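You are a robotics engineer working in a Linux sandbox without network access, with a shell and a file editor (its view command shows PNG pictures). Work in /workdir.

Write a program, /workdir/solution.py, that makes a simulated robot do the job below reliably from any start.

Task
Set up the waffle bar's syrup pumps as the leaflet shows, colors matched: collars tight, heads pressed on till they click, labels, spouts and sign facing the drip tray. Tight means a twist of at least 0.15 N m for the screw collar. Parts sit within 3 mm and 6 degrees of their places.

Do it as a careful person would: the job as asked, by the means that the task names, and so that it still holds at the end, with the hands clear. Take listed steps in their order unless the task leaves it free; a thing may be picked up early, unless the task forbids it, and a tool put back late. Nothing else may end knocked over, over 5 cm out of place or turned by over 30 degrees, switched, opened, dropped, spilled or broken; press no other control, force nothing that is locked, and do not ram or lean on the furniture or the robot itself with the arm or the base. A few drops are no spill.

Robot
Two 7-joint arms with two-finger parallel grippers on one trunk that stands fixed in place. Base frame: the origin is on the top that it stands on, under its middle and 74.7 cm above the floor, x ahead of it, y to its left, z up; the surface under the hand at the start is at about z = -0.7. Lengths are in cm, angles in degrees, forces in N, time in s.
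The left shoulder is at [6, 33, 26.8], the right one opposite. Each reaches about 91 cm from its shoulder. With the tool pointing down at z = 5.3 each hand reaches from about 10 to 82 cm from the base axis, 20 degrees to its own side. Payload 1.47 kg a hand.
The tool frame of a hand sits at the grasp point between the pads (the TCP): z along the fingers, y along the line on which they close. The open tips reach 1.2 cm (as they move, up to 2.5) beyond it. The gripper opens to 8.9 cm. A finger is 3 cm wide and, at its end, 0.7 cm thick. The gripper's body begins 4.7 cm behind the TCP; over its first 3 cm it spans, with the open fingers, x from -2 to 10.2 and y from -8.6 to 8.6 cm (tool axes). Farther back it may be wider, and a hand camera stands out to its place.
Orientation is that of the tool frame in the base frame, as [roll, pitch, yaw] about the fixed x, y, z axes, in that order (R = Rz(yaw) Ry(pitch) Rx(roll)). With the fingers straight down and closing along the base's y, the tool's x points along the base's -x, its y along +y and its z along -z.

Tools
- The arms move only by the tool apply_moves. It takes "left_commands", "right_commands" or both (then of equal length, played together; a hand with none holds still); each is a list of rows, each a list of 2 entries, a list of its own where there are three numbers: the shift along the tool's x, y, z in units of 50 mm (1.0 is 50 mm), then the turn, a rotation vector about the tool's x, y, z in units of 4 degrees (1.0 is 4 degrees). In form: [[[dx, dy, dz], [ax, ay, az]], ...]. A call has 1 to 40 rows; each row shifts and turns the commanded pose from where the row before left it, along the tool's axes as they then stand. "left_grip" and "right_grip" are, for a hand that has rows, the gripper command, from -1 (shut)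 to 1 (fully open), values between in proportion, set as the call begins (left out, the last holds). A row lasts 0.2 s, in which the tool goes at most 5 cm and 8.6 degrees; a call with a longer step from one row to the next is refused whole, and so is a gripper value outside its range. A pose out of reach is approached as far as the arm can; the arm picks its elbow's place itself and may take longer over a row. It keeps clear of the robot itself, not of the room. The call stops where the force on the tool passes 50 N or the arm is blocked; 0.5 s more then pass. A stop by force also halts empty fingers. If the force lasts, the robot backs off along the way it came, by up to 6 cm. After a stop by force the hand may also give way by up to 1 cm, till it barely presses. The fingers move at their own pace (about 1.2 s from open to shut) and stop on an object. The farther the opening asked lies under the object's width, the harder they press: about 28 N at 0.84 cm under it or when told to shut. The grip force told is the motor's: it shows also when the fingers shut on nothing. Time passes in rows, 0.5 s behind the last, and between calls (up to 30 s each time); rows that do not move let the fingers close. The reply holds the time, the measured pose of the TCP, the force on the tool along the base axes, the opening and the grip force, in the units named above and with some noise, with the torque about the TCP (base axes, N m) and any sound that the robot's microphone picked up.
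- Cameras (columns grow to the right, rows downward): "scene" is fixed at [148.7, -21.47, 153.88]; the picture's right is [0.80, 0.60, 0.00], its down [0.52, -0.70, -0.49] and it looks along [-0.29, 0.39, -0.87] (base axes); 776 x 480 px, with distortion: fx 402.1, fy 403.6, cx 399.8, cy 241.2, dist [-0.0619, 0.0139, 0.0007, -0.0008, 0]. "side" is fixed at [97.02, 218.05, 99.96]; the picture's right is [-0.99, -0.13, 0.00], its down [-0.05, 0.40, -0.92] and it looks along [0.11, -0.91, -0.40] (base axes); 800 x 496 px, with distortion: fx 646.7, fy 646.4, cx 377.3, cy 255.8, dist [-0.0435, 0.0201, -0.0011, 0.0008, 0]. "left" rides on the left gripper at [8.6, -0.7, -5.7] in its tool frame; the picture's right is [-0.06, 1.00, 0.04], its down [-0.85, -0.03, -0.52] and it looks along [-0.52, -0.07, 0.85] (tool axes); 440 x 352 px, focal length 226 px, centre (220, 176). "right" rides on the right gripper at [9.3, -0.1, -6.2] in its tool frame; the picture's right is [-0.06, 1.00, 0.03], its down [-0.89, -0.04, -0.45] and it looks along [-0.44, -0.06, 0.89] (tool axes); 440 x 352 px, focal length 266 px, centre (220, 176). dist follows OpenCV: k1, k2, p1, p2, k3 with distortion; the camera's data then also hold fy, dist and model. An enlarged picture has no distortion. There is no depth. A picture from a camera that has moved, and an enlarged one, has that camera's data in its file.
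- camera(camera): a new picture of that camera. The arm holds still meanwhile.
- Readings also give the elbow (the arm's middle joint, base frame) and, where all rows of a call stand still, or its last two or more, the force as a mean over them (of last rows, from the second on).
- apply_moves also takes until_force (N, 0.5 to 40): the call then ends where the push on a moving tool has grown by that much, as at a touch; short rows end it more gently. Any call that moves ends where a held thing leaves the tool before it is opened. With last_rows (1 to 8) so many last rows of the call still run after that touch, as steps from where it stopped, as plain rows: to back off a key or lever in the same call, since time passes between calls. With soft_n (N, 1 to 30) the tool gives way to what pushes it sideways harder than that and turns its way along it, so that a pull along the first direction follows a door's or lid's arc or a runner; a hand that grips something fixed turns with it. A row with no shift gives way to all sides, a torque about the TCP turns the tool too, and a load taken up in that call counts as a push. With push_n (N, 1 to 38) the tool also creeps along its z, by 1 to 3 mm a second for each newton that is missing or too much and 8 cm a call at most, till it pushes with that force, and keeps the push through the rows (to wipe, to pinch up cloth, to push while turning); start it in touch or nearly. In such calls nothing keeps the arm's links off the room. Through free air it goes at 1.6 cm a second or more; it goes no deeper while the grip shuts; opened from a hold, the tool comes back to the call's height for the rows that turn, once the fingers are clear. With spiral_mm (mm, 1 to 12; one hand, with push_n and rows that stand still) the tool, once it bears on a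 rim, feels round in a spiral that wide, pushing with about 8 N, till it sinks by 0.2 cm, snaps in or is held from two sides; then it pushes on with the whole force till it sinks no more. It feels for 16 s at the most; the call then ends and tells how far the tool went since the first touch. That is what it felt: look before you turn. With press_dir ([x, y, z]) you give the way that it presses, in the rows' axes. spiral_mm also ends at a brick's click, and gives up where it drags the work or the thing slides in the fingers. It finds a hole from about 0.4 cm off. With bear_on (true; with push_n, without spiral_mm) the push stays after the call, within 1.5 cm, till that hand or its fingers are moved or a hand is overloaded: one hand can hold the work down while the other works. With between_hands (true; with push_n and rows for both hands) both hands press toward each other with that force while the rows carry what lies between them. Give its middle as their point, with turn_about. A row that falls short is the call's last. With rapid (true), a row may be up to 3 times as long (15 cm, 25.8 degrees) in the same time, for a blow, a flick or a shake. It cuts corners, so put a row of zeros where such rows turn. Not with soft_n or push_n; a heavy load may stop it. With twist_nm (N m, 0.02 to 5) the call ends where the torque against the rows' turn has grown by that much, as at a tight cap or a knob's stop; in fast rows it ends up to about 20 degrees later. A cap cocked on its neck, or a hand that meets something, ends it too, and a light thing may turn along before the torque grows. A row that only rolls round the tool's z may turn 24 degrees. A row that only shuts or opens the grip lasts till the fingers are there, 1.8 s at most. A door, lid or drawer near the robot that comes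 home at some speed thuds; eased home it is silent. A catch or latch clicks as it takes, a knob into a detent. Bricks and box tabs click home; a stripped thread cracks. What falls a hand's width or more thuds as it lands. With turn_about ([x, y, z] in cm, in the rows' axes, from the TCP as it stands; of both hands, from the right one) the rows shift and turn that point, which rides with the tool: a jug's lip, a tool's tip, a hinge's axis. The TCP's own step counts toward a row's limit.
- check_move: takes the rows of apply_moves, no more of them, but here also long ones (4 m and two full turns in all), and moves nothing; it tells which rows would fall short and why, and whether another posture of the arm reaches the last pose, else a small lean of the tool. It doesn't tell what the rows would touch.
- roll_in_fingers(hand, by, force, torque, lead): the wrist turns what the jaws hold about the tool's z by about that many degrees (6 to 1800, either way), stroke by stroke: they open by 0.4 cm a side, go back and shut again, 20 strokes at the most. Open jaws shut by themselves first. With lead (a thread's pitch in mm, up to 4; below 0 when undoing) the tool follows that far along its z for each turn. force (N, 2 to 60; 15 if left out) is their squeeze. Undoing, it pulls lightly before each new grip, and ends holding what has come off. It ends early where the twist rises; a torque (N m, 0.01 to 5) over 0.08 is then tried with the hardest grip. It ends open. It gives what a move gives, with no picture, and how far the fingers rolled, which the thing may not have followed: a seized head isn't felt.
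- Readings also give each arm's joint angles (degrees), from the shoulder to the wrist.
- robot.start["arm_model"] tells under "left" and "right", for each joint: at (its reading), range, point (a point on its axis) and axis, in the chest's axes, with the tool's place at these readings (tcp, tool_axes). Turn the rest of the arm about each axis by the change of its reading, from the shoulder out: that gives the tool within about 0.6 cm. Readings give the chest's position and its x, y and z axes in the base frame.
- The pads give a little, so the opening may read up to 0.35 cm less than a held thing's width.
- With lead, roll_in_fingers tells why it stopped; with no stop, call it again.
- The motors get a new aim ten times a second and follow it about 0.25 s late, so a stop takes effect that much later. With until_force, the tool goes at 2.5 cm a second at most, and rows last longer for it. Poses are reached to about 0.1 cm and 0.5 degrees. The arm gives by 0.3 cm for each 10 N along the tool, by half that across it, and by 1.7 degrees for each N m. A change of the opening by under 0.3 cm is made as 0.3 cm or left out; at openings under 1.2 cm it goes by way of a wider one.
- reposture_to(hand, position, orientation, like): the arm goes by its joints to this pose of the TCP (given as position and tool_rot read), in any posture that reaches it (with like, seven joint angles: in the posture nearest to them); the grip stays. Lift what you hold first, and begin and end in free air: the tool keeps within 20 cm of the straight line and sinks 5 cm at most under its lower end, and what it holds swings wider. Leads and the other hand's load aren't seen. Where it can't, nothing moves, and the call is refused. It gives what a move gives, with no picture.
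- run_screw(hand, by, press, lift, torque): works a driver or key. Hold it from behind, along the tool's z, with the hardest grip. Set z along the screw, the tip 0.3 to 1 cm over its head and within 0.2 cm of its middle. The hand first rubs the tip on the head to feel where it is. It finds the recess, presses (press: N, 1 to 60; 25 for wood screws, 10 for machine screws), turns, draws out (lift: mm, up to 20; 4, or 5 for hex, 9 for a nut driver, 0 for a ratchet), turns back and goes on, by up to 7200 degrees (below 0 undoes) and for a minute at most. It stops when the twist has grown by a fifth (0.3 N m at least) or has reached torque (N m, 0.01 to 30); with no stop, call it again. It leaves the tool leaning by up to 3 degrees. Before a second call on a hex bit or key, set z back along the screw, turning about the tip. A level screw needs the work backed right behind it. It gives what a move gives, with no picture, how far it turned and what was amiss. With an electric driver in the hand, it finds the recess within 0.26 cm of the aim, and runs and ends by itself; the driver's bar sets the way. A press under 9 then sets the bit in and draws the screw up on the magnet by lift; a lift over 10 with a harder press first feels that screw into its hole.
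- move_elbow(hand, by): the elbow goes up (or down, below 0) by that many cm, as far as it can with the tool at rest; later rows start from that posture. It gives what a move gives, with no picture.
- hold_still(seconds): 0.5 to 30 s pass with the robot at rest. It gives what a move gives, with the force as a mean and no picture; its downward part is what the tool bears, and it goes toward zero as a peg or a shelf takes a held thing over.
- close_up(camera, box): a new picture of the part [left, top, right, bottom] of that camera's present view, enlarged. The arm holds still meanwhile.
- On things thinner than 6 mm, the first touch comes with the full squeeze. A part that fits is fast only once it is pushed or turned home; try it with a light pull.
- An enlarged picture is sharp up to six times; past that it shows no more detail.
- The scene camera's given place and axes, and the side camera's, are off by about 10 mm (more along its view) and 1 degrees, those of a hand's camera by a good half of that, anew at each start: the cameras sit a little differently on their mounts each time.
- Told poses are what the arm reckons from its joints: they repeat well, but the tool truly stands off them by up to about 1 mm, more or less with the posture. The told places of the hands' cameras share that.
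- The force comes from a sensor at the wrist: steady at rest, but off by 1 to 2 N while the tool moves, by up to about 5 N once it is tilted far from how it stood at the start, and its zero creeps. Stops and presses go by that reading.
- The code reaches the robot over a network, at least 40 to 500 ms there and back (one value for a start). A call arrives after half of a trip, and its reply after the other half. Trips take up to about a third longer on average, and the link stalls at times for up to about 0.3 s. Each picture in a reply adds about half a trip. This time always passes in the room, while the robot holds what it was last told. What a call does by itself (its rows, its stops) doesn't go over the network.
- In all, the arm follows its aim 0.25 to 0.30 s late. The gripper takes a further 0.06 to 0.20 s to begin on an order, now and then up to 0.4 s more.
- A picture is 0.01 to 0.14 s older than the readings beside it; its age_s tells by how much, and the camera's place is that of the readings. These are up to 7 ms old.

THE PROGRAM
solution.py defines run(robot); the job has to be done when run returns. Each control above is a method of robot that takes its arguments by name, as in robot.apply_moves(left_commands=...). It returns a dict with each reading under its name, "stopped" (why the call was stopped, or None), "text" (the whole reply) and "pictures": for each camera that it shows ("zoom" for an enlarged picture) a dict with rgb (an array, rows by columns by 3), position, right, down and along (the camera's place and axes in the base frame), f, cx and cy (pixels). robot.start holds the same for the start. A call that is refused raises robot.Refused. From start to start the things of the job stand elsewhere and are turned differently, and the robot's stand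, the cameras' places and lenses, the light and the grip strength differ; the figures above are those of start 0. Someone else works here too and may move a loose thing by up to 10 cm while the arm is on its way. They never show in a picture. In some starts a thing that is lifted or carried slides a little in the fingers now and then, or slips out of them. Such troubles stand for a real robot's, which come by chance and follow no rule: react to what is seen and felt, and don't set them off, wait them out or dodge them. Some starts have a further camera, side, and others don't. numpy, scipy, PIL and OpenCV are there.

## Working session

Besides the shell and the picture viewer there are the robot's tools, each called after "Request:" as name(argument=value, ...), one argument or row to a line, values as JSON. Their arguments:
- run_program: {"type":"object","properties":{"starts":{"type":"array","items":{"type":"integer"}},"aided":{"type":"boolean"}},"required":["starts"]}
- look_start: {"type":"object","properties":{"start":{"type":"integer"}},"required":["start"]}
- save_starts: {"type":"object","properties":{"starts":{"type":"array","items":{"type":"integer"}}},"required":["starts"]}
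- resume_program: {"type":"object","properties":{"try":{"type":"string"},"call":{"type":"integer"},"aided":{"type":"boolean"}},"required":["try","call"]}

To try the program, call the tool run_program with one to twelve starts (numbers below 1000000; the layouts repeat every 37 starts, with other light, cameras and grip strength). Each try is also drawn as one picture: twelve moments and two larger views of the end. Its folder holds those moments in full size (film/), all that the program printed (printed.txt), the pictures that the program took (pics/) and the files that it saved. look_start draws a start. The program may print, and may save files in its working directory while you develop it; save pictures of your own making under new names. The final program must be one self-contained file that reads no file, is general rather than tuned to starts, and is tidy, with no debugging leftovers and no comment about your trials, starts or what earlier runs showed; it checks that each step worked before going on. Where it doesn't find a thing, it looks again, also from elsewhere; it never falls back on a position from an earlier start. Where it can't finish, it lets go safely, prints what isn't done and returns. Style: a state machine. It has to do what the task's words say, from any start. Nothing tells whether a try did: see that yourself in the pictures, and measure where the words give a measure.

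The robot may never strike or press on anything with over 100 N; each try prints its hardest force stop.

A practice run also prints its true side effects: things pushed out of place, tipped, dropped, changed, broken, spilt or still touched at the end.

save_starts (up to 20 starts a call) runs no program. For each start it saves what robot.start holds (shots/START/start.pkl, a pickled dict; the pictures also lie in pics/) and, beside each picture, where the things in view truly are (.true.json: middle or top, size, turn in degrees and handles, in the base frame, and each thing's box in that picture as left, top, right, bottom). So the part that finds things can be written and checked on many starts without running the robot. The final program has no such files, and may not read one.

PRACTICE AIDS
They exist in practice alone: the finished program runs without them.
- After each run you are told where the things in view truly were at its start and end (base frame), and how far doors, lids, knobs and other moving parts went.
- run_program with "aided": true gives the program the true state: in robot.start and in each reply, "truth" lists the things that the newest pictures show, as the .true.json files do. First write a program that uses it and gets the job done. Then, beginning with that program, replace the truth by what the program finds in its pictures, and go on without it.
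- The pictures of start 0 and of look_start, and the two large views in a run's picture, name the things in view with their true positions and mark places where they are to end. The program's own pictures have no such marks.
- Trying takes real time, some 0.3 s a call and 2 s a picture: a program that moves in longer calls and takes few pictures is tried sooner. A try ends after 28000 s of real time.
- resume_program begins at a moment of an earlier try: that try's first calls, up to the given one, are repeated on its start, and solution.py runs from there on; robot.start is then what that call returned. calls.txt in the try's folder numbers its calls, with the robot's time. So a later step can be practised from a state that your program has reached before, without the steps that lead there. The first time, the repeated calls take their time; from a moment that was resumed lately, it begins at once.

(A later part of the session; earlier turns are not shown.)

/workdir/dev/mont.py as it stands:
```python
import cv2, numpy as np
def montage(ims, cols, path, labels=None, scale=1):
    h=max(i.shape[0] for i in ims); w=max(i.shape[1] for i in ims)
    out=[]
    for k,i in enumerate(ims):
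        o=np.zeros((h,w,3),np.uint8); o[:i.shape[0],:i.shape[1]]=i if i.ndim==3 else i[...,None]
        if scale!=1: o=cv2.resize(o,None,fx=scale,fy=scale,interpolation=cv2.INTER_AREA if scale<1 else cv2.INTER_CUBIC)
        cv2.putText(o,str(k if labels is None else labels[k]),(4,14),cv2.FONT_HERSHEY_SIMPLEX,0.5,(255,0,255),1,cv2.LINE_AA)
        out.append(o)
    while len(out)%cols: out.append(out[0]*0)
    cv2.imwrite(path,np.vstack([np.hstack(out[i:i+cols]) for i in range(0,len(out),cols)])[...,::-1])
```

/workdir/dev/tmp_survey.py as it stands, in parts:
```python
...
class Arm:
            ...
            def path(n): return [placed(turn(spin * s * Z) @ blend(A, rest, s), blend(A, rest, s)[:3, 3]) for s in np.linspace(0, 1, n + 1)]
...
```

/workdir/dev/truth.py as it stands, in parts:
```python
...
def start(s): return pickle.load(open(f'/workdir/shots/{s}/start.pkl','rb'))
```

View /workdir/tmp/m0.png

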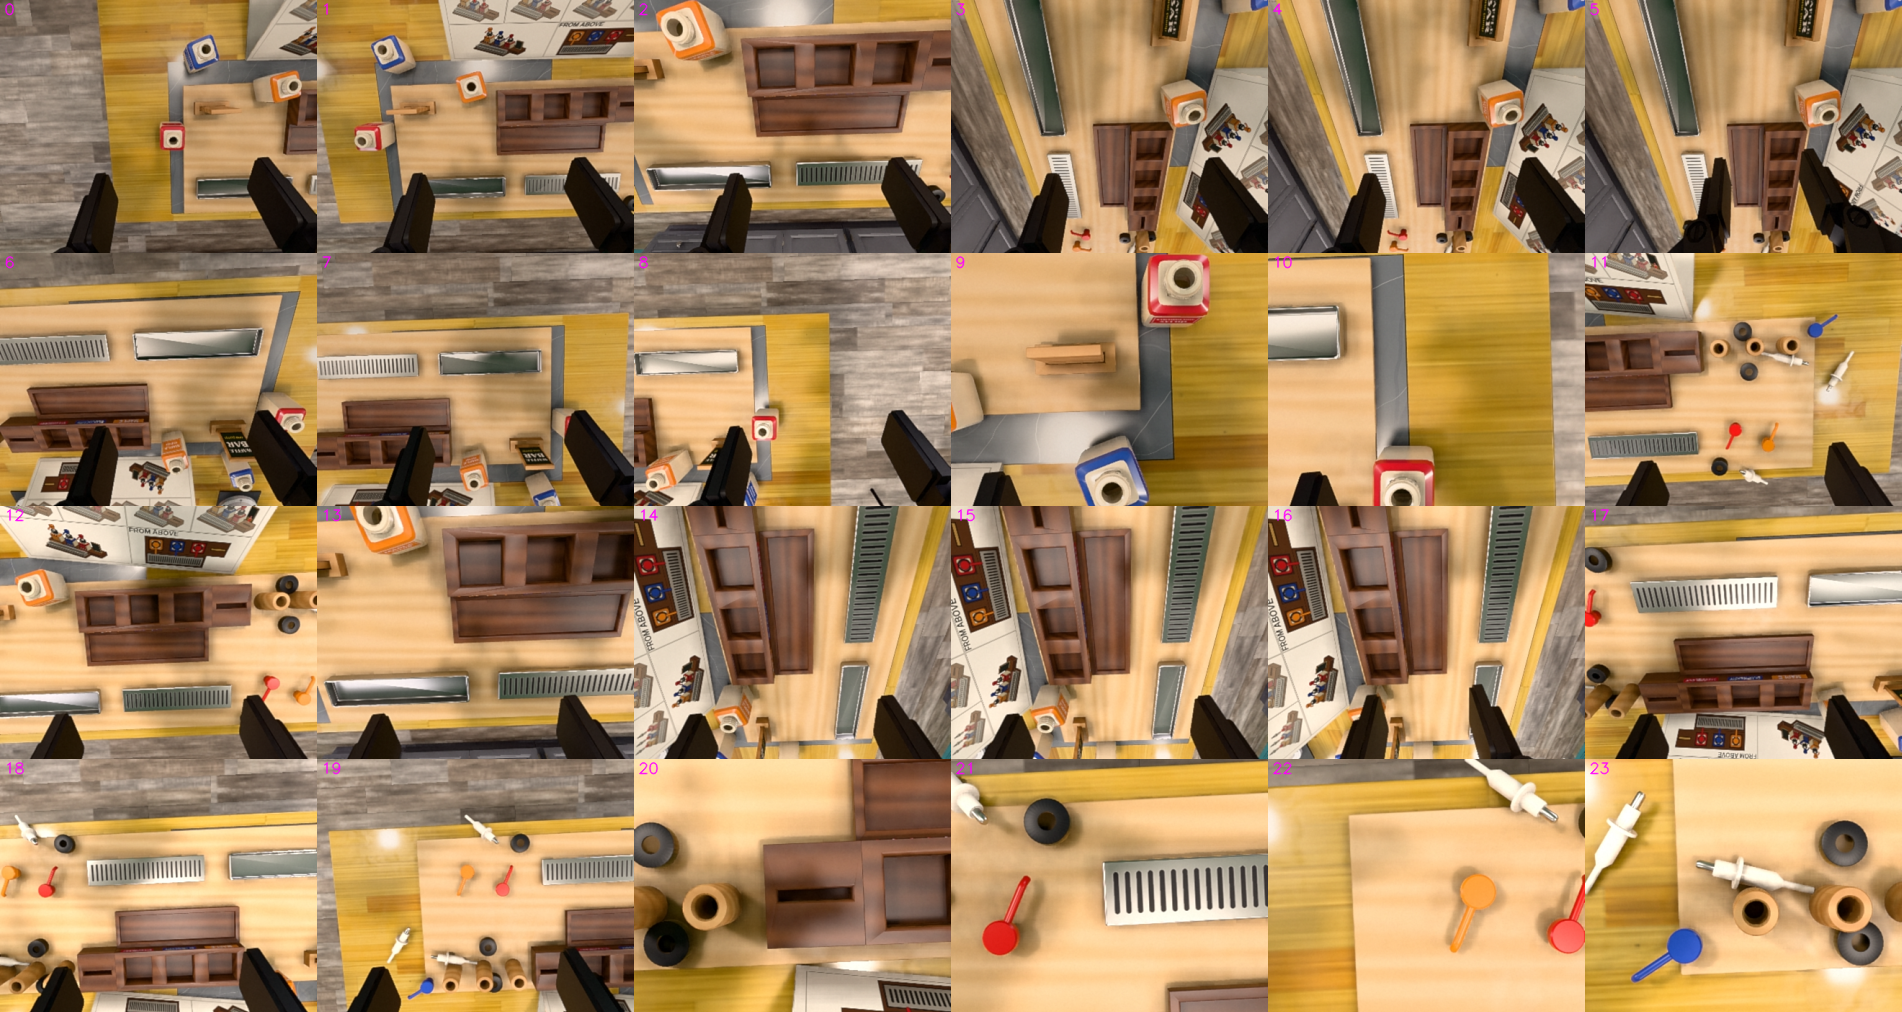

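Request:
run_program(
  starts=[1,3,4,5,6,7,8,9,10,11,12,19],
  aided=true,
)

```text
start 1: the program ran to its end; ended at 128 s after 90 calls; force stops 0; side effects: none; picture: runs/010_start1/film.png
truly, at the start (base frame, cm): maple syrup crock middle [25.6, -30.8, 3.6], turned -7.0 degrees; blueberry syrup crock middle [60.3, -49.7, 3.6], turned 115.0 degrees; strawberry syrup crock middle [30.9, -44.5, 4.1], turned -162.0 degrees; pump barrel middle [36.7, 30.3, 0.7], turned 21.0 degrees; pump barrel middle [44.2, 27.6, 5.0], turned -23.0 degrees; pump barrel middle [41.4, 40.2, 0.2], turned 97.0 degrees; long drip tray middle [57.1, -30.2, 0.8], turned 84.0 degrees; drip grate middle [60.1, -1.4, 0.6], turned 84.0 degrees; waffle bar sign middle [35.8, -36.5, 5.3], turned -96.0 degrees; screw collar middle [50.3, 20.5, 0.7], turned 58.0 degrees; screw collar middle [58.6, 28.9, 0.7], turned 89.0 degrees; screw collar middle [54.6, 40.2, -0.1], turned -178.0 degrees; orange pump head middle [62.1, 21.7, 1.1], turned 2.0 degrees; blue pump head middle [66.6, 40.5, 0.3], turned -88.0 degrees; red pump head middle [64.9, -4.2, 1.1], turned -17.0 degrees; syrup caddy middle [43.9, -1.9, 1.8], turned 84.0 degrees
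truly, at the end (base frame, cm): maple syrup crock middle [25.6, -30.8, 3.6], turned -7.0 degrees; blueberry syrup crock middle [60.3, -49.7, 3.6], turned 115.0 degrees; strawberry syrup crock middle [30.9, -44.5, 4.1], turned -162.0 degrees; pump barrel middle [36.7, 30.3, 0.7], turned 21.0 degrees; pump barrel middle [44.2, 27.6, 5.0], turned -23.0 degrees; pump barrel middle [41.4, 40.2, 0.2], turned 97.0 degrees; long drip tray middle [57.1, -30.2, 0.8], turned 84.0 degrees; drip grate middle [60.1, -1.4, 0.6], turned 84.0 degrees; waffle bar sign middle [35.8, -36.5, 5.3], turned -96.0 degrees; screw collar middle [50.3, 20.5, 0.7], turned 58.0 degrees; screw collar middle [58.6, 28.9, 0.7], turned 89.0 degrees; screw collar middle [54.6, 40.2, -0.1], turned -178.0 degrees; orange pump head middle [62.1, 21.7, 1.1], turned 2.0 degrees; blue pump head middle [66.6, 40.5, 0.3], turned -88.0 degrees; red pump head middle [64.9, -4.2, 1.1], turned -17.0 degrees
  no 90 right hand would fall short: row 11, 12 (row 11: joint 7 at its end (1 is at the shoulder); short by 0.3 cm and 6.0 degrees; another posture of the ar
  no -90 left hand would fall short: row 11, 12 (row 11: joint 7 at its end (1 is at the shoulder); short by 0.4 cm and 6.0 degrees; another posture of the arm
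/workdir/runs/010_start1 True ['.link', 'solution.py', 'printed.txt', 'pics', 'log.pkl']

start 3: the program ran to its end; ended at 107 s after 90 calls; force stops 0; side effects: none; picture: runs/010_start3/film.png
truly, at the start (base frame, cm): maple syrup crock middle [24.5, -27.1, 4.4], turned -164.0 degrees; blueberry syrup crock middle [34.1, -27.0, 5.2], turned -57.0 degrees; strawberry syrup crock middle [45.2, -30.9, 5.2], turned 88.0 degrees; pump barrel middle [33.6, 18.8, 1.8], turned 162.0 degrees; pump barrel middle [53.6, 20.7, 1.8], turned -80.0 degrees; pump barrel middle [42.0, 35.6, 1.8], turned 44.0 degrees; long drip tray middle [56.2, -29.8, 1.6], turned 88.0 degrees; drip grate middle [57.3, -0.8, 1.4], turned 88.0 degrees; waffle bar sign middle [35.4, -37.6, 6.1], turned 86.0 degrees; screw collar middle [33.4, 31.0, 1.5], turned -72.0 degrees; screw collar middle [49.2, 25.0, 1.5], turned -51.0 degrees; screw collar middle [61.3, 37.5, 1.4], turned 98.0 degrees; orange pump head middle [54.6, 26.3, 2.0], turned -111.0 degrees; blue pump head middle [53.2, 36.6, 2.0], turned 93.0 degrees; red pump head middle [65.2, 19.4, 2.0], turned 90.0 degrees; syrup caddy middle [41.0, -2.5, 2.6], turned 88.0 degrees
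truly, at the end (base frame, cm): maple syrup crock middle [24.5, -27.1, 4.4], turned -164.0 degrees; blueberry syrup crock middle [34.1, -27.0, 5.2], turned -57.0 degrees; strawberry syrup crock middle [45.2, -30.9, 5.2], turned 88.0 degrees; pump barrel middle [33.6, 18.8, 1.8], turned 162.0 degrees; pump barrel middle [53.6, 20.7, 1.8], turned -80.0 degrees; pump barrel middle [42.0, 35.6, 1.8], turned 44.0 degrees; long drip tray middle [56.2, -29.8, 1.6], turned 88.0 degrees; drip grate middle [57.3, -0.8, 1.4], turned 88.0 degrees; waffle bar sign middle [35.4, -37.6, 6.1], turned 86.0 degrees; screw collar middle [33.4, 31.0, 1.5], turned -72.0 degrees; screw collar middle [49.2, 25.0, 1.5], turned -51.0 degrees; screw collar middle [61.3, 37.5, 1.4], turned 98.0 degrees; orange pump head middle [54.6, 26.3, 2.0], turned -111.0 degrees; blue pump head middle [53.2, 36.6, 2.0], turned 93.0 degrees; red pump head middle [65.2, 19.4, 2.0], turned 90.0 degrees
  no 90 right hand would fall short: row 11, 12 (row 11: joint 7 at its end (1 is at the shoulder); short by 0.3 cm and 5.0 degrees; another posture of the ar
  no -90 left hand would fall short: row 11, 12 (row 11: joint 7 at its end (1 is at the shoulder); short by 0.4 cm and 8.0 degrees; another posture of the arm
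/workdir/runs/010_start3 True ['.link', 'solution.py', 'printed.txt', 'pics', 'log.pkl']

start 4: the program ran to its end; ended at 100 s after 90 calls; force stops 0; side effects: none; picture: runs/010_start4/film.png
truly, at the start (base frame, cm): maple syrup crock middle [30.3, -36.2, 4.3], turned -106.0 degrees; blueberry syrup crock middle [28.8, -23.6, 3.9], turned -105.0 degrees; strawberry syrup crock middle [39.0, -17.7, 4.7], turned -82.0 degrees; pump barrel middle [32.7, 27.0, 0.5], turned 78.0 degrees; pump barrel middle [60.6, 35.6, 1.3], turned -97.0 degrees; pump barrel middle [66.2, 31.9, 1.3], turned -27.0 degrees; long drip tray middle [60.4, -24.4, 1.1], turned 84.0 degrees; drip grate middle [63.4, 4.4, 0.9], turned 84.0 degrees; waffle bar sign middle [39.1, -30.7, 5.6], turned -96.0 degrees; screw collar middle [71.3, 20.1, 1.0], turned -157.0 degrees; screw collar middle [42.6, 41.7, 1.0], turned -128.0 degrees; screw collar middle [58.7, 48.0, 0.2], turned -150.0 degrees; orange pump head middle [60.0, 22.9, 1.4], turned -93.0 degrees; blue pump head middle [53.3, 37.8, 1.4], turned -30.0 degrees; red pump head middle [73.1, 27.7, 1.4], turned 21.0 degrees; syrup caddy middle [47.1, 3.9, 2.1], turned 84.0 degrees
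truly, at the end (base frame, cm): maple syrup crock middle [30.3, -36.2, 4.3], turned -106.0 degrees; blueberry syrup crock middle [28.8, -23.6, 3.9], turned -105.0 degrees; strawberry syrup crock middle [39.0, -17.7, 4.7], turned -82.0 degrees; pump barrel middle [32.7, 27.0, 0.5], turned 78.0 degrees; pump barrel middle [60.6, 35.6, 1.3], turned -97.0 degrees; pump barrel middle [66.2, 31.9, 1.3], turned -27.0 degrees; long drip tray middle [60.4, -24.4, 1.1], turned 84.0 degrees; drip grate middle [63.4, 4.4, 0.9], turned 84.0 degrees; waffle bar sign middle [39.1, -30.7, 5.6], turned -96.0 degrees; screw collar middle [71.3, 20.1, 1.0], turned -157.0 degrees; screw collar middle [42.6, 41.7, 1.0], turned -128.0 degrees; screw collar middle [58.7, 48.0, 0.2], turned -150.0 degrees; orange pump head middle [60.0, 22.9, 1.4], turned -93.0 degrees; blue pump head middle [53.3, 37.8, 1.4], turned -30.0 degrees; red pump head middle [73.1, 27.7, 1.4], turned 21.0 degrees
  no 90 right hand would fall short: row 11, 12 (row 11: joint 7 at its end (1 is at the shoulder); short by 0.4 cm and 7.0 degrees; another posture of the ar
  no -90 left hand would fall short: row 11, 12 (row 11: joint 7 at its end (1 is at the shoulder); short by 0.4 cm and 7.0 degrees; another posture of the arm
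/workdir/runs/010_start4 True ['.link', 'solution.py', 'printed.txt', 'pics', 'log.pkl']

start 5: the program ran to its end; ended at 123 s after 90 calls; force stops 0; side effects: none; picture: runs/010_start5/film.png
truly, at the start (base frame, cm): maple syrup crock middle [38.9, -21.0, 4.4], turned -9.0 degrees; blueberry syrup crock middle [43.6, -45.6, 3.6], turned 101.0 degrees; strawberry syrup crock middle [32.7, -33.6, 4.0], turned -173.0 degrees; pump barrel middle [34.7, 29.6, 0.4], turned -170.0 degrees; pump barrel middle [38.6, 42.6, 0.4], turned 150.0 degrees; pump barrel middle [62.6, 37.3, 1.0], turned -51.0 degrees; long drip tray middle [61.5, -26.6, 0.8], turned 89.0 degrees; drip grate middle [62.1, 2.4, 0.6], turned 89.0 degrees; waffle bar sign middle [40.8, -34.6, 5.3], turned -91.0 degrees; screw collar middle [68.4, 0.9, 0.7], turned -87.0 degrees; screw collar middle [47.0, 23.8, 0.7], turned 117.0 degrees; screw collar middle [56.9, 45.3, -0.1], turned 147.0 degrees; orange pump head middle [56.7, 37.5, 1.1], turned -35.0 degrees; blue pump head middle [46.8, 44.3, 0.3], turned -68.0 degrees; red pump head middle [61.3, 22.6, 1.1], turned 90.0 degrees; syrup bar leaflet middle [20.6, -0.5, 12.4], turned 82.0 degrees
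truly, at the end (base frame, cm): maple syrup crock middle [38.9, -21.0, 4.4], turned -9.0 degrees; blueberry syrup crock middle [43.6, -45.6, 3.6], turned 101.0 degrees; strawberry syrup crock middle [32.7, -33.6, 4.0], turned -173.0 degrees; pump barrel middle [34.7, 29.6, 0.4], turned -170.0 degrees; pump barrel middle [38.6, 42.6, 0.4], turned 150.0 degrees; pump barrel middle [62.6, 37.3, 1.0], turned -51.0 degrees; long drip tray middle [61.5, -26.6, 0.8], turned 89.0 degrees; drip grate middle [62.1, 2.4, 0.6], turned 89.0 degrees; waffle bar sign middle [40.8, -34.6, 5.3], turned -91.0 degrees; screw collar middle [68.4, 0.9, 0.7], turned -87.0 degrees; screw collar middle [47.0, 23.8, 0.7], turned 117.0 degrees; screw collar middle [56.9, 45.3, -0.1], turned 147.0 degrees; orange pump head middle [56.7, 37.5, 1.1], turned -35.0 degrees; blue pump head middle [46.8, 44.3, 0.3], turned -68.0 degrees; red pump head middle [61.3, 22.6, 1.1], turned 90.0 degrees
  no 90 right hand would fall short: row 11, 12 (row 11: joint 7 at its end (1 is at the shoulder); short by 0.4 cm and 7.0 degrees; another posture of the ar
  no -90 left hand would fall short: row 10, 11, 12 (row 10: joint 7 at its end (1 is at the shoulder); short by 0.2 cm and 3.0 degrees; another posture of the
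/workdir/runs/010_start5 True ['.link', 'solution.py', 'printed.txt', 'pics', 'log.pkl']

start 6: the program ran to its end; ended at 124 s after 90 calls; force stops 0; side effects: none; picture: runs/010_start6/film.png
truly, at the start (base frame, cm): maple syrup crock middle [28.0, -33.4, 3.9], turned -19.0 degrees; blueberry syrup crock middle [44.4, -46.6, 3.9], turned -95.0 degrees; strawberry syrup crock middle [35.9, -45.6, 4.3], turned 33.0 degrees; pump barrel middle [37.2, 33.0, 0.4], turned 147.0 degrees; pump barrel middle [60.7, 38.0, 1.0], turned 36.0 degrees; pump barrel middle [68.6, 27.5, 1.2], turned 16.0 degrees; long drip tray middle [60.3, -29.7, 1.1], turned 85.0 degrees; drip grate middle [62.7, -0.8, 0.9], turned 85.0 degrees; waffle bar sign middle [39.2, -36.5, 5.6], turned -95.0 degrees; screw collar middle [70.9, 19.1, 1.0], turned 27.0 degrees; screw collar middle [50.0, 22.9, 1.0], turned 133.0 degrees; screw collar middle [54.2, 36.2, 1.0], turned 116.0 degrees; orange pump head middle [49.6, 43.5, 0.6], turned -93.0 degrees; blue pump head middle [69.2, 8.7, 1.4], turned -164.0 degrees; red pump head middle [60.3, 25.7, 1.4], turned 32.0 degrees; syrup caddy middle [46.4, -1.8, 2.1], turned 85.0 degrees
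truly, at the end (base frame, cm): maple syrup crock middle [28.0, -33.4, 3.9], turned -19.0 degrees; blueberry syrup crock middle [44.4, -46.6, 3.9], turned -95.0 degrees; strawberry syrup crock middle [35.9, -45.6, 4.3], turned 33.0 degrees; pump barrel middle [37.2, 33.0, 0.4], turned 147.0 degrees; pump barrel middle [60.7, 38.0, 1.0], turned 36.0 degrees; pump barrel middle [68.6, 27.5, 1.2], turned 16.0 degrees; long drip tray middle [60.3, -29.7, 1.1], turned 85.0 degrees; drip grate middle [62.7, -0.8, 0.9], turned 85.0 degrees; waffle bar sign middle [39.2, -36.5, 5.6], turned -95.0 degrees; screw collar middle [70.9, 19.1, 1.0], turned 27.0 degrees; screw collar middle [50.0, 22.9, 1.0], turned 133.0 degrees; screw collar middle [54.2, 36.2, 1.0], turned 116.0 degrees; orange pump head middle [49.6, 43.5, 0.6], turned -93.0 degrees; blue pump head middle [69.2, 8.7, 1.4], turned -164.0 degrees; red pump head middle [60.3, 25.7, 1.4], turned 32.0 degrees
  no 90 right hand would fall short: row 10, 11, 12 (row 10: joint 7 at its end (1 is at the shoulder); short by 0.4 cm and 6.0 degrees; another posture of th
  no -90 left hand would fall short: row 11, 12 (row 11: joint 7 at its end (1 is at the shoulder); short by 0.4 cm and 7.0 degrees; another posture of the arm
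/workdir/runs/010_start6 True ['.link', 'solution.py', 'printed.txt', 'pics', 'log.pkl']

start 7: the program ran to its end; ended at 109 s after 91 calls; force stops 0; side effects: none; picture: runs/010_start7/film.png
truly, at the start (base frame, cm): maple syrup crock middle [35.1, -19.1, 4.9], turned -24.0 degrees; blueberry syrup crock middle [32.4, -35.9, 4.1], turned -7.0 degrees; strawberry syrup crock middle [48.6, -20.0, 4.9], turned 88.0 degrees; pump barrel middle [26.7, 33.2, 0.7], turned -155.0 degrees; pump barrel middle [38.3, 49.3, 1.1], turned 129.0 degrees; pump barrel middle [57.2, 51.1, 0.6], turned -70.0 degrees; long drip tray middle [59.7, -18.8, 1.3], turned 88.0 degrees; drip grate middle [60.5, 10.2, 1.1], turned 88.0 degrees; waffle bar sign middle [38.9, -26.7, 5.8], turned -92.0 degrees; screw collar middle [64.9, 42.6, 1.2], turned -107.0 degrees; screw collar middle [61.4, 50.1, 0.4], turned -67.0 degrees; screw collar middle [48.4, 50.4, 0.8], turned 158.0 degrees; orange pump head middle [52.6, 35.9, 1.6], turned 123.0 degrees; blue pump head middle [66.4, 4.0, 1.6], turned -9.0 degrees; red pump head middle [50.6, 42.9, 1.6], turned 119.0 degrees; syrup bar leaflet middle [19.5, -2.3, 12.8], turned 91.0 degrees
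truly, at the end (base frame, cm): maple syrup crock middle [35.1, -19.1, 4.9], turned -24.0 degrees; blueberry syrup crock middle [32.4, -35.9, 4.1], turned -7.0 degrees; strawberry syrup crock middle [48.6, -20.0, 4.9], turned 88.0 degrees; pump barrel middle [26.7, 33.2, 0.7], turned -155.0 degrees; pump barrel middle [38.3, 49.3, 1.1], turned 129.0 degrees; pump barrel middle [57.2, 51.1, 0.6], turned -70.0 degrees; long drip tray middle [59.7, -18.8, 1.3], turned 88.0 degrees; drip grate middle [60.5, 10.2, 1.1], turned 88.0 degrees; waffle bar sign middle [38.9, -26.7, 5.8], turned -92.0 degrees; screw collar middle [64.9, 42.6, 1.2], turned -107.0 degrees; screw collar middle [61.4, 50.1, 0.4], turned -67.0 degrees; screw collar middle [48.4, 50.4, 0.8], turned 158.0 degrees; orange pump head middle [52.6, 35.9, 1.6], turned 123.0 degrees; blue pump head middle [66.4, 4.0, 1.6], turned -9.0 degrees; red pump head middle [50.6, 42.9, 1.6], turned 119.0 degrees
  no 90 right hand would fall short: row 11, 12 (row 11: joint 7 at its end (1 is at the shoulder); short by 0.3 cm and 7.0 degrees; another posture of the ar
  no 0 left hand would fall short: row 4, 5 (row 4: joint 7 at its end (1 is at the shoulder); short by 1.2 cm and 1.0 degrees; another posture of the arm re
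  no 360 left hand would fall short: row 1, 2, 3, 4, 5, 6, 7, 8, 9, 10, 11, 20 (row 1: joint 7 at its end (1 is at the shoulder); short by 0.2 cm and 4.0 degre
  reposture [ True]
  no -90 left hand would fall short: row 11, 12 (row 11: joint 7 at its end (1 is at the shoulder); short by 0.3 cm and 6.0 degrees; another posture of the arm
/workdir/runs/010_start7 True ['.link', 'solution.py', 'printed.txt', 'pics', 'log.pkl']

start 8: the program ran to its end; ended at 103 s after 90 calls; force stops 0; side effects: none; picture: runs/010_start8/film.png
truly, at the start (base frame, cm): maple syrup crock middle [29.8, -26.0, 3.7], turned -150.0 degrees; blueberry syrup crock middle [50.5, -28.9, 4.5], turned 86.0 degrees; strawberry syrup crock middle [45.7, -36.8, 4.0], turned -27.0 degrees; pump barrel middle [47.1, 28.0, 5.1], turned -170.0 degrees; pump barrel middle [53.2, 59.0, 0.3], turned -38.0 degrees; pump barrel middle [64.3, 49.7, 0.4], turned 123.0 degrees; long drip tray middle [62.1, -19.1, 0.9], turned 86.0 degrees; drip grate middle [63.9, 9.8, 0.7], turned 86.0 degrees; waffle bar sign middle [41.1, -26.3, 5.4], turned -94.0 degrees; screw collar middle [56.4, 28.5, 0.8], turned 169.0 degrees; screw collar middle [41.7, 46.9, 0.8], turned 70.0 degrees; screw collar middle [55.2, 36.3, 0.8], turned -35.0 degrees; orange pump head middle [68.2, 27.2, 1.2], turned 143.0 degrees; blue pump head middle [49.1, 54.3, 0.4], turned 170.0 degrees; red pump head middle [63.4, 41.1, 1.2], turned -119.0 degrees; syrup bar leaflet middle [23.5, 12.0, 12.4], turned 83.0 degrees
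truly, at the end (base frame, cm): maple syrup crock middle [29.8, -26.0, 3.7], turned -150.0 degrees; blueberry syrup crock middle [50.5, -28.9, 4.5], turned 86.0 degrees; strawberry syrup crock middle [45.7, -36.8, 4.0], turned -27.0 degrees; pump barrel middle [47.1, 28.0, 5.1], turned -170.0 degrees; pump barrel middle [53.2, 59.0, 0.3], turned -38.0 degrees; pump barrel middle [64.3, 49.7, 0.4], turned 123.0 degrees; long drip tray middle [62.1, -19.1, 0.9], turned 86.0 degrees; drip grate middle [63.9, 9.8, 0.7], turned 86.0 degrees; waffle bar sign middle [41.1, -26.3, 5.4], turned -94.0 degrees; screw collar middle [56.4, 28.5, 0.8], turned 169.0 degrees; screw collar middle [41.7, 46.9, 0.8], turned 70.0 degrees; screw collar middle [55.2, 36.3, 0.8], turned -35.0 degrees; orange pump head middle [68.2, 27.2, 1.2], turned 143.0 degrees; blue pump head middle [49.1, 54.3, 0.4], turned 170.0 degrees; red pump head middle [63.4, 41.1, 1.2], turned -119.0 degrees
  no 90 right hand would fall short: row 11, 12 (row 11: joint 7 at its end (1 is at the shoulder); short by 0.3 cm and 6.0 degrees; another posture of the ar
  no -90 left hand would fall short: row 11, 12 (row 11: joint 7 at its end (1 is at the shoulder); short by 0.3 cm and 6.0 degrees; another posture of the arm
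/workdir/runs/010_start8 True ['.link', 'solution.py', 'printed.txt', 'pics', 'log.pkl']

start 9: the program ran to its end; ended at 87 s after 90 calls; force stops 0; side effects: none; picture: runs/010_start9/film.png
truly, at the start (base frame, cm): maple syrup crock middle [66.1, -20.9, 4.6], turned -168.0 degrees; blueberry syrup crock middle [25.4, -35.9, 3.8], turned 24.0 degrees; strawberry syrup crock middle [46.5, -29.8, 4.6], turned 84.0 degrees; pump barrel middle [42.0, 19.9, 5.2], turned -32.0 degrees; pump barrel middle [61.7, 40.4, 0.4], turned 12.0 degrees; pump barrel middle [55.6, 37.4, 1.1], turned -79.0 degrees; long drip tray middle [57.6, -29.4, 1.0], turned 84.0 degrees; drip grate middle [60.6, -0.6, 0.8], turned 84.0 degrees; waffle bar sign middle [36.4, -35.8, 5.5], turned -96.0 degrees; screw collar middle [52.8, 19.7, 0.9], turned -24.0 degrees; screw collar middle [38.0, 26.8, 0.9], turned 114.0 degrees; screw collar middle [50.5, 27.1, 0.9], turned -43.0 degrees; orange pump head middle [41.8, 44.0, 0.6], turned 95.0 degrees; blue pump head middle [63.0, 30.0, 1.4], turned 20.0 degrees; red pump head middle [66.8, 15.6, 1.4], turned 176.0 degrees; syrup caddy middle [44.3, -1.2, 2.0], turned 84.0 degrees
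truly, at the end (base frame, cm): maple syrup crock middle [66.1, -20.9, 4.6], turned -168.0 degrees; blueberry syrup crock middle [25.4, -35.9, 3.8], turned 24.0 degrees; strawberry syrup crock middle [46.5, -29.8, 4.6], turned 84.0 degrees; pump barrel middle [42.0, 19.9, 5.2], turned -32.0 degrees; pump barrel middle [61.7, 40.4, 0.4], turned 12.0 degrees; pump barrel middle [55.6, 37.4, 1.1], turned -79.0 degrees; long drip tray middle [57.6, -29.4, 1.0], turned 84.0 degrees; drip grate middle [60.6, -0.6, 0.8], turned 84.0 degrees; waffle bar sign middle [36.4, -35.8, 5.5], turned -96.0 degrees; screw collar middle [52.8, 19.7, 0.9], turned -24.0 degrees; screw collar middle [38.0, 26.8, 0.9], turned 114.0 degrees; screw collar middle [50.5, 27.1, 0.9], turned -43.0 degrees; orange pump head middle [41.8, 44.0, 0.6], turned 95.0 degrees; blue pump head middle [63.0, 30.0, 1.4], turned 20.0 degrees; red pump head middle [66.8, 15.6, 1.4], turned 176.0 degrees
  no 90 right hand would fall short: row 11, 12 (row 11: joint 7 at its end (1 is at the shoulder); short by 0.4 cm and 7.0 degrees; another posture of the ar
  no -90 left hand would fall short: row 10, 11, 12 (row 10: joint 7 at its end (1 is at the shoulder); short by 0.2 cm and 3.0 degrees; another posture of the
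/workdir/runs/010_start9 True ['.link', 'solution.py', 'printed.txt', 'pics', 'log.pkl']

start 10: the program ran to its end; ended at 89 s after 90 calls; force stops 0; side effects: none; picture: runs/010_start10/film.png
truly, at the start (base frame, cm): maple syrup crock middle [41.7, -20.2, 5.1], turned 39.0 degrees; blueberry syrup crock middle [40.4, -39.4, 4.6], turned 28.0 degrees; strawberry syrup crock middle [53.2, -20.8, 5.1], turned 95.0 degrees; pump barrel middle [65.0, 35.3, 1.6], turned -96.0 degrees; pump barrel middle [41.8, 30.6, 1.6], turned 176.0 degrees; pump barrel middle [40.2, 38.3, 5.7], turned -110.0 degrees; long drip tray middle [64.0, -18.4, 1.5], turned 95.0 degrees; drip grate middle [61.6, 10.5, 1.3], turned 95.0 degrees; waffle bar sign middle [44.3, -28.6, 6.0], turned -85.0 degrees; screw collar middle [51.5, 27.0, 1.4], turned 66.0 degrees; screw collar middle [49.5, 47.5, 1.4], turned -168.0 degrees; screw collar middle [38.4, 44.5, 1.4], turned -174.0 degrees; orange pump head middle [47.3, 34.8, 1.8], turned -28.0 degrees; blue pump head middle [61.6, 41.1, 1.8], turned -145.0 degrees; red pump head middle [70.4, 17.4, 1.0], turned 15.0 degrees; syrup caddy middle [45.7, 6.9, 2.5], turned 95.0 degrees
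truly, at the end (base frame, cm): maple syrup crock middle [41.7, -20.2, 5.1], turned 39.0 degrees; blueberry syrup crock middle [40.4, -39.4, 4.6], turned 28.0 degrees; strawberry syrup crock middle [53.2, -20.8, 5.1], turned 95.0 degrees; pump barrel middle [65.0, 35.3, 1.6], turned -96.0 degrees; pump barrel middle [41.8, 30.6, 1.6], turned 176.0 degrees; pump barrel middle [40.2, 38.3, 5.7], turned -110.0 degrees; long drip tray middle [64.0, -18.4, 1.5], turned 95.0 degrees; drip grate middle [61.6, 10.5, 1.3], turned 95.0 degrees; waffle bar sign middle [44.3, -28.6, 6.0], turned -85.0 degrees; screw collar middle [51.5, 27.0, 1.4], turned 66.0 degrees; screw collar middle [49.5, 47.5, 1.4], turned -168.0 degrees; screw collar middle [38.4, 44.5, 1.4], turned -174.0 degrees; orange pump head middle [47.3, 34.8, 1.8], turned -28.0 degrees; blue pump head middle [61.6, 41.1, 1.8], turned -145.0 degrees; red pump head middle [70.4, 17.4, 1.0], turned 15.0 degrees
  no 90 right hand would fall short: row 10, 11, 12 (row 10: joint 7 at its end (1 is at the shoulder); short by 0.2 cm and 4.0 degrees; another posture of th
  no -90 left hand would fall short: row 11, 12 (row 11: joint 7 at its end (1 is at the shoulder); short by 0.5 cm and 7.0 degrees; another posture of the arm
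/workdir/runs/010_start10 True ['.link', 'solution.py', 'printed.txt', 'pics', 'log.pkl']

start 11: the program ran to its end; ended at 107 s after 90 calls; force stops 0; side effects: none; picture: runs/010_start11/film.png
truly, at the start (base frame, cm): maple syrup crock middle [37.8, -22.0, 4.7], turned -175.0 degrees; blueberry syrup crock middle [49.9, -33.0, 4.7], turned 91.0 degrees; strawberry syrup crock middle [40.0, -41.3, 4.2], turned -11.0 degrees; pump barrel middle [32.5, 45.7, 0.4], turned 111.0 degrees; pump barrel middle [51.5, 46.2, 1.0], turned -20.0 degrees; pump barrel middle [50.9, 37.0, 1.2], turned -35.0 degrees; long drip tray middle [60.8, -22.4, 1.1], turned 91.0 degrees; drip grate middle [60.4, 6.6, 0.9], turned 91.0 degrees; waffle bar sign middle [40.4, -31.2, 5.6], turned -89.0 degrees; screw collar middle [43.5, 24.9, 1.0], turned 144.0 degrees; screw collar middle [60.8, 41.7, 1.0], turned -67.0 degrees; screw collar middle [59.7, 48.0, 0.2], turned 142.0 degrees; orange pump head middle [35.0, 34.6, 1.4], turned 36.0 degrees; blue pump head middle [38.1, 43.3, 1.4], turned 173.0 degrees; red pump head middle [65.8, 25.6, 1.4], turned 89.0 degrees; syrup bar leaflet middle [17.4, -1.3, 12.6], turned 89.0 degrees
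truly, at the end (base frame, cm): maple syrup crock middle [37.8, -22.0, 4.7], turned -175.0 degrees; blueberry syrup crock middle [49.9, -33.0, 4.7], turned 91.0 degrees; strawberry syrup crock middle [40.0, -41.3, 4.2], turned -11.0 degrees; pump barrel middle [32.5, 45.7, 0.4], turned 111.0 degrees; pump barrel middle [51.5, 46.2, 1.0], turned -20.0 degrees; pump barrel middle [50.9, 37.0, 1.2], turned -35.0 degrees; long drip tray middle [60.8, -22.4, 1.1], turned 91.0 degrees; drip grate middle [60.4, 6.6, 0.9], turned 91.0 degrees; waffle bar sign middle [40.4, -31.2, 5.6], turned -89.0 degrees; screw collar middle [43.5, 24.9, 1.0], turned 144.0 degrees; screw collar middle [60.8, 41.7, 1.0], turned -67.0 degrees; screw collar middle [59.7, 48.0, 0.2], turned 142.0 degrees; orange pump head middle [35.0, 34.6, 1.4], turned 36.0 degrees; blue pump head middle [38.1, 43.3, 1.4], turned 173.0 degrees; red pump head middle [65.8, 25.6, 1.4], turned 89.0 degrees
  no 90 right hand would fall short: row 11, 12 (row 11: joint 7 at its end (1 is at the shoulder); short by 0.4 cm and 7.0 degrees; another posture of the ar
  no -90 left hand would fall short: row 10, 11, 12 (row 10: joint 7 at its end (1 is at the shoulder); short by 0.2 cm and 3.0 degrees; another posture of the
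/workdir/runs/010_start11 True ['.link', 'solution.py', 'printed.txt', 'pics', 'log.pkl']

start 12: the program ran to its end; ended at 105 s after 90 calls; force stops 0; side effects: none; picture: runs/010_start12/film.png
truly, at the start (base frame, cm): maple syrup crock middle [36.5, -34.3, 4.4], turned 41.0 degrees; blueberry syrup crock middle [40.8, -49.2, 4.1], turned -174.0 degrees; strawberry syrup crock middle [52.9, -32.8, 4.5], turned 89.0 degrees; pump barrel middle [35.8, 18.5, 0.5], turned 143.0 degrees; pump barrel middle [57.3, 30.8, 1.1], turned 76.0 degrees; pump barrel middle [60.3, 38.4, 0.3], turned -33.0 degrees; long drip tray middle [63.9, -31.4, 0.9], turned 89.0 degrees; drip grate middle [64.2, -2.4, 0.7], turned 89.0 degrees; waffle bar sign middle [43.3, -39.7, 5.4], turned -91.0 degrees; screw collar middle [70.3, 7.5, 0.8], turned -157.0 degrees; screw collar middle [52.3, 22.5, 0.8], turned 5.0 degrees; screw collar middle [52.2, 34.8, 0.8], turned -26.0 degrees; orange pump head middle [43.4, 37.6, 0.5], turned 7.0 degrees; blue pump head middle [69.7, 24.2, 1.3], turned -141.0 degrees; red pump head middle [60.5, 18.1, 1.3], turned -133.0 degrees; syrup bar leaflet middle [22.5, -0.3, 12.5], turned 97.0 degrees
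truly, at the end (base frame, cm): maple syrup crock middle [36.5, -34.3, 4.4], turned 41.0 degrees; blueberry syrup crock middle [40.8, -49.2, 4.1], turned -174.0 degrees; strawberry syrup crock middle [52.9, -32.8, 4.5], turned 89.0 degrees; pump barrel middle [35.8, 18.5, 0.5], turned 143.0 degrees; pump barrel middle [57.3, 30.8, 1.1], turned 76.0 degrees; pump barrel middle [60.3, 38.4, 0.3], turned -33.0 degrees; long drip tray middle [63.9, -31.4, 0.9], turned 89.0 degrees; drip grate middle [64.2, -2.4, 0.7], turned 89.0 degrees; waffle bar sign middle [43.3, -39.7, 5.4], turned -91.0 degrees; screw collar middle [70.3, 7.5, 0.8], turned -157.0 degrees; screw collar middle [52.3, 22.5, 0.8], turned 5.0 degrees; screw collar middle [52.2, 34.8, 0.8], turned -26.0 degrees; orange pump head middle [43.4, 37.6, 0.5], turned 7.0 degrees; blue pump head middle [69.7, 24.2, 1.3], turned -141.0 degrees; red pump head middle [60.5, 18.1, 1.3], turned -133.0 degrees
  no 90 right hand would fall short: row 11, 12 (row 11: joint 7 at its end (1 is at the shoulder); short by 0.3 cm and 7.0 degrees; another posture of the ar
  no -90 left hand would fall short: row 11, 12 (row 11: joint 7 at its end (1 is at the shoulder); short by 0.4 cm and 6.0 degrees; another posture of the arm
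/workdir/runs/010_start12 True ['.link', 'solution.py', 'printed.txt', 'pics', 'log.pkl']

start 19: the program ran to its end; ended at 100 s after 92 calls; force stops 0; side effects: none; picture: runs/010_start19/film.png
truly, at the start (base frame, cm): maple syrup crock middle [40.1, -18.0, 4.7], turned -100.0 degrees; blueberry syrup crock middle [54.2, -37.4, 3.9], turned -31.0 degrees; strawberry syrup crock middle [50.9, -19.8, 4.7], turned 97.0 degrees; pump barrel middle [28.2, 41.4, 1.0], turned 156.0 degrees; pump barrel middle [35.7, 37.2, 1.3], turned -67.0 degrees; pump barrel middle [48.2, 43.0, 1.3], turned -163.0 degrees; long drip tray middle [61.6, -17.0, 1.1], turned 97.0 degrees; drip grate middle [58.3, 11.8, 0.9], turned 97.0 degrees; waffle bar sign middle [42.3, -27.8, 5.6], turned -83.0 degrees; screw collar middle [41.4, 27.5, 1.0], turned 101.0 degrees; screw collar middle [51.5, 53.2, 0.2], turned -41.0 degrees; screw collar middle [36.7, 38.1, 4.2], turned -110.0 degrees; orange pump head middle [49.7, 35.6, 1.4], turned 72.0 degrees; blue pump head middle [44.0, 48.1, 1.4], turned 158.0 degrees; red pump head middle [58.7, 37.4, 1.4], turned 81.0 degrees; syrup caddy middle [42.5, 7.7, 2.1], turned 97.0 degrees
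truly, at the end (base frame, cm): maple syrup crock middle [40.1, -18.0, 4.7], turned -100.0 degrees; blueberry syrup crock middle [54.2, -37.4, 3.9], turned -31.0 degrees; strawberry syrup crock middle [50.9, -19.8, 4.7], turned 97.0 degrees; pump barrel middle [28.2, 41.4, 1.0], turned 156.0 degrees; pump barrel middle [35.7, 37.2, 1.3], turned -67.0 degrees; pump barrel middle [48.2, 43.0, 1.3], turned -163.0 degrees; long drip tray middle [61.6, -17.0, 1.1], turned 97.0 degrees; drip grate middle [58.3, 11.8, 0.9], turned 97.0 degrees; waffle bar sign middle [42.3, -27.8, 5.6], turned -83.0 degrees; screw collar middle [41.4, 27.5, 1.0], turned 101.0 degrees; screw collar middle [51.5, 53.2, 0.2], turned -41.0 degrees; screw collar middle [36.7, 38.1, 4.2], turned -110.0 degrees; orange pump head middle [49.7, 35.6, 1.4], turned 72.0 degrees; blue pump head middle [44.0, 48.1, 1.4], turned 158.0 degrees; red pump head middle [58.7, 37.4, 1.4], turned 81.0 degrees
  no 0 right hand would fall short: row 5 (row 5: joint 7 at its end (1 is at the shoulder); short by 1.1 cm and 1.0 degrees; another posture of the arm reac
  no 90 right hand would fall short: row 11, 12 (row 11: joint 7 at its end (1 is at the shoulder); short by 0.4 cm and 8.0 degrees; another posture of the ar
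  no -90 left hand would fall short: row 11, 12 (row 11: joint 7 at its end (1 is at the shoulder); short by 0.4 cm and 8.0 degrees; another posture of the arm
/workdir/runs/010_start19 True ['.link', 'solution.py', 'printed.txt', 'pics', 'log.pkl']
```

```bash
ls /workdir/runs
```

```text
003_start0
004_start0
005_start0
007_start0
008_start0
009_start2
010_start1
010_start10
010_start11
010_start12
010_start19
010_start3
010_start4
010_start5
010_start6
010_start7
010_start8
010_start9
```

```bash
cd /workdir
python3 - <<'E'
import sys,pickle; sys.path.insert(0,'/workdir/dev')
from mont import *
S=[1,3,4,5,6,7,8,9,10,11,12,19]
D=[pickle.load(open(f'runs/010_start{s}/log.pkl','rb'))['log'] for s in S]
montage([L[11]['pic']['rgb'] for L in D],4,'tmp/m0.png',S)
montage([L[1]['pic']['rgb'] for L in D],4,'tmp/m1.png',S)
montage([L[17]['pic']['rgb'][150:] for L in D],4,'tmp/m2.png',S)
E
```

```text
(no output)
```

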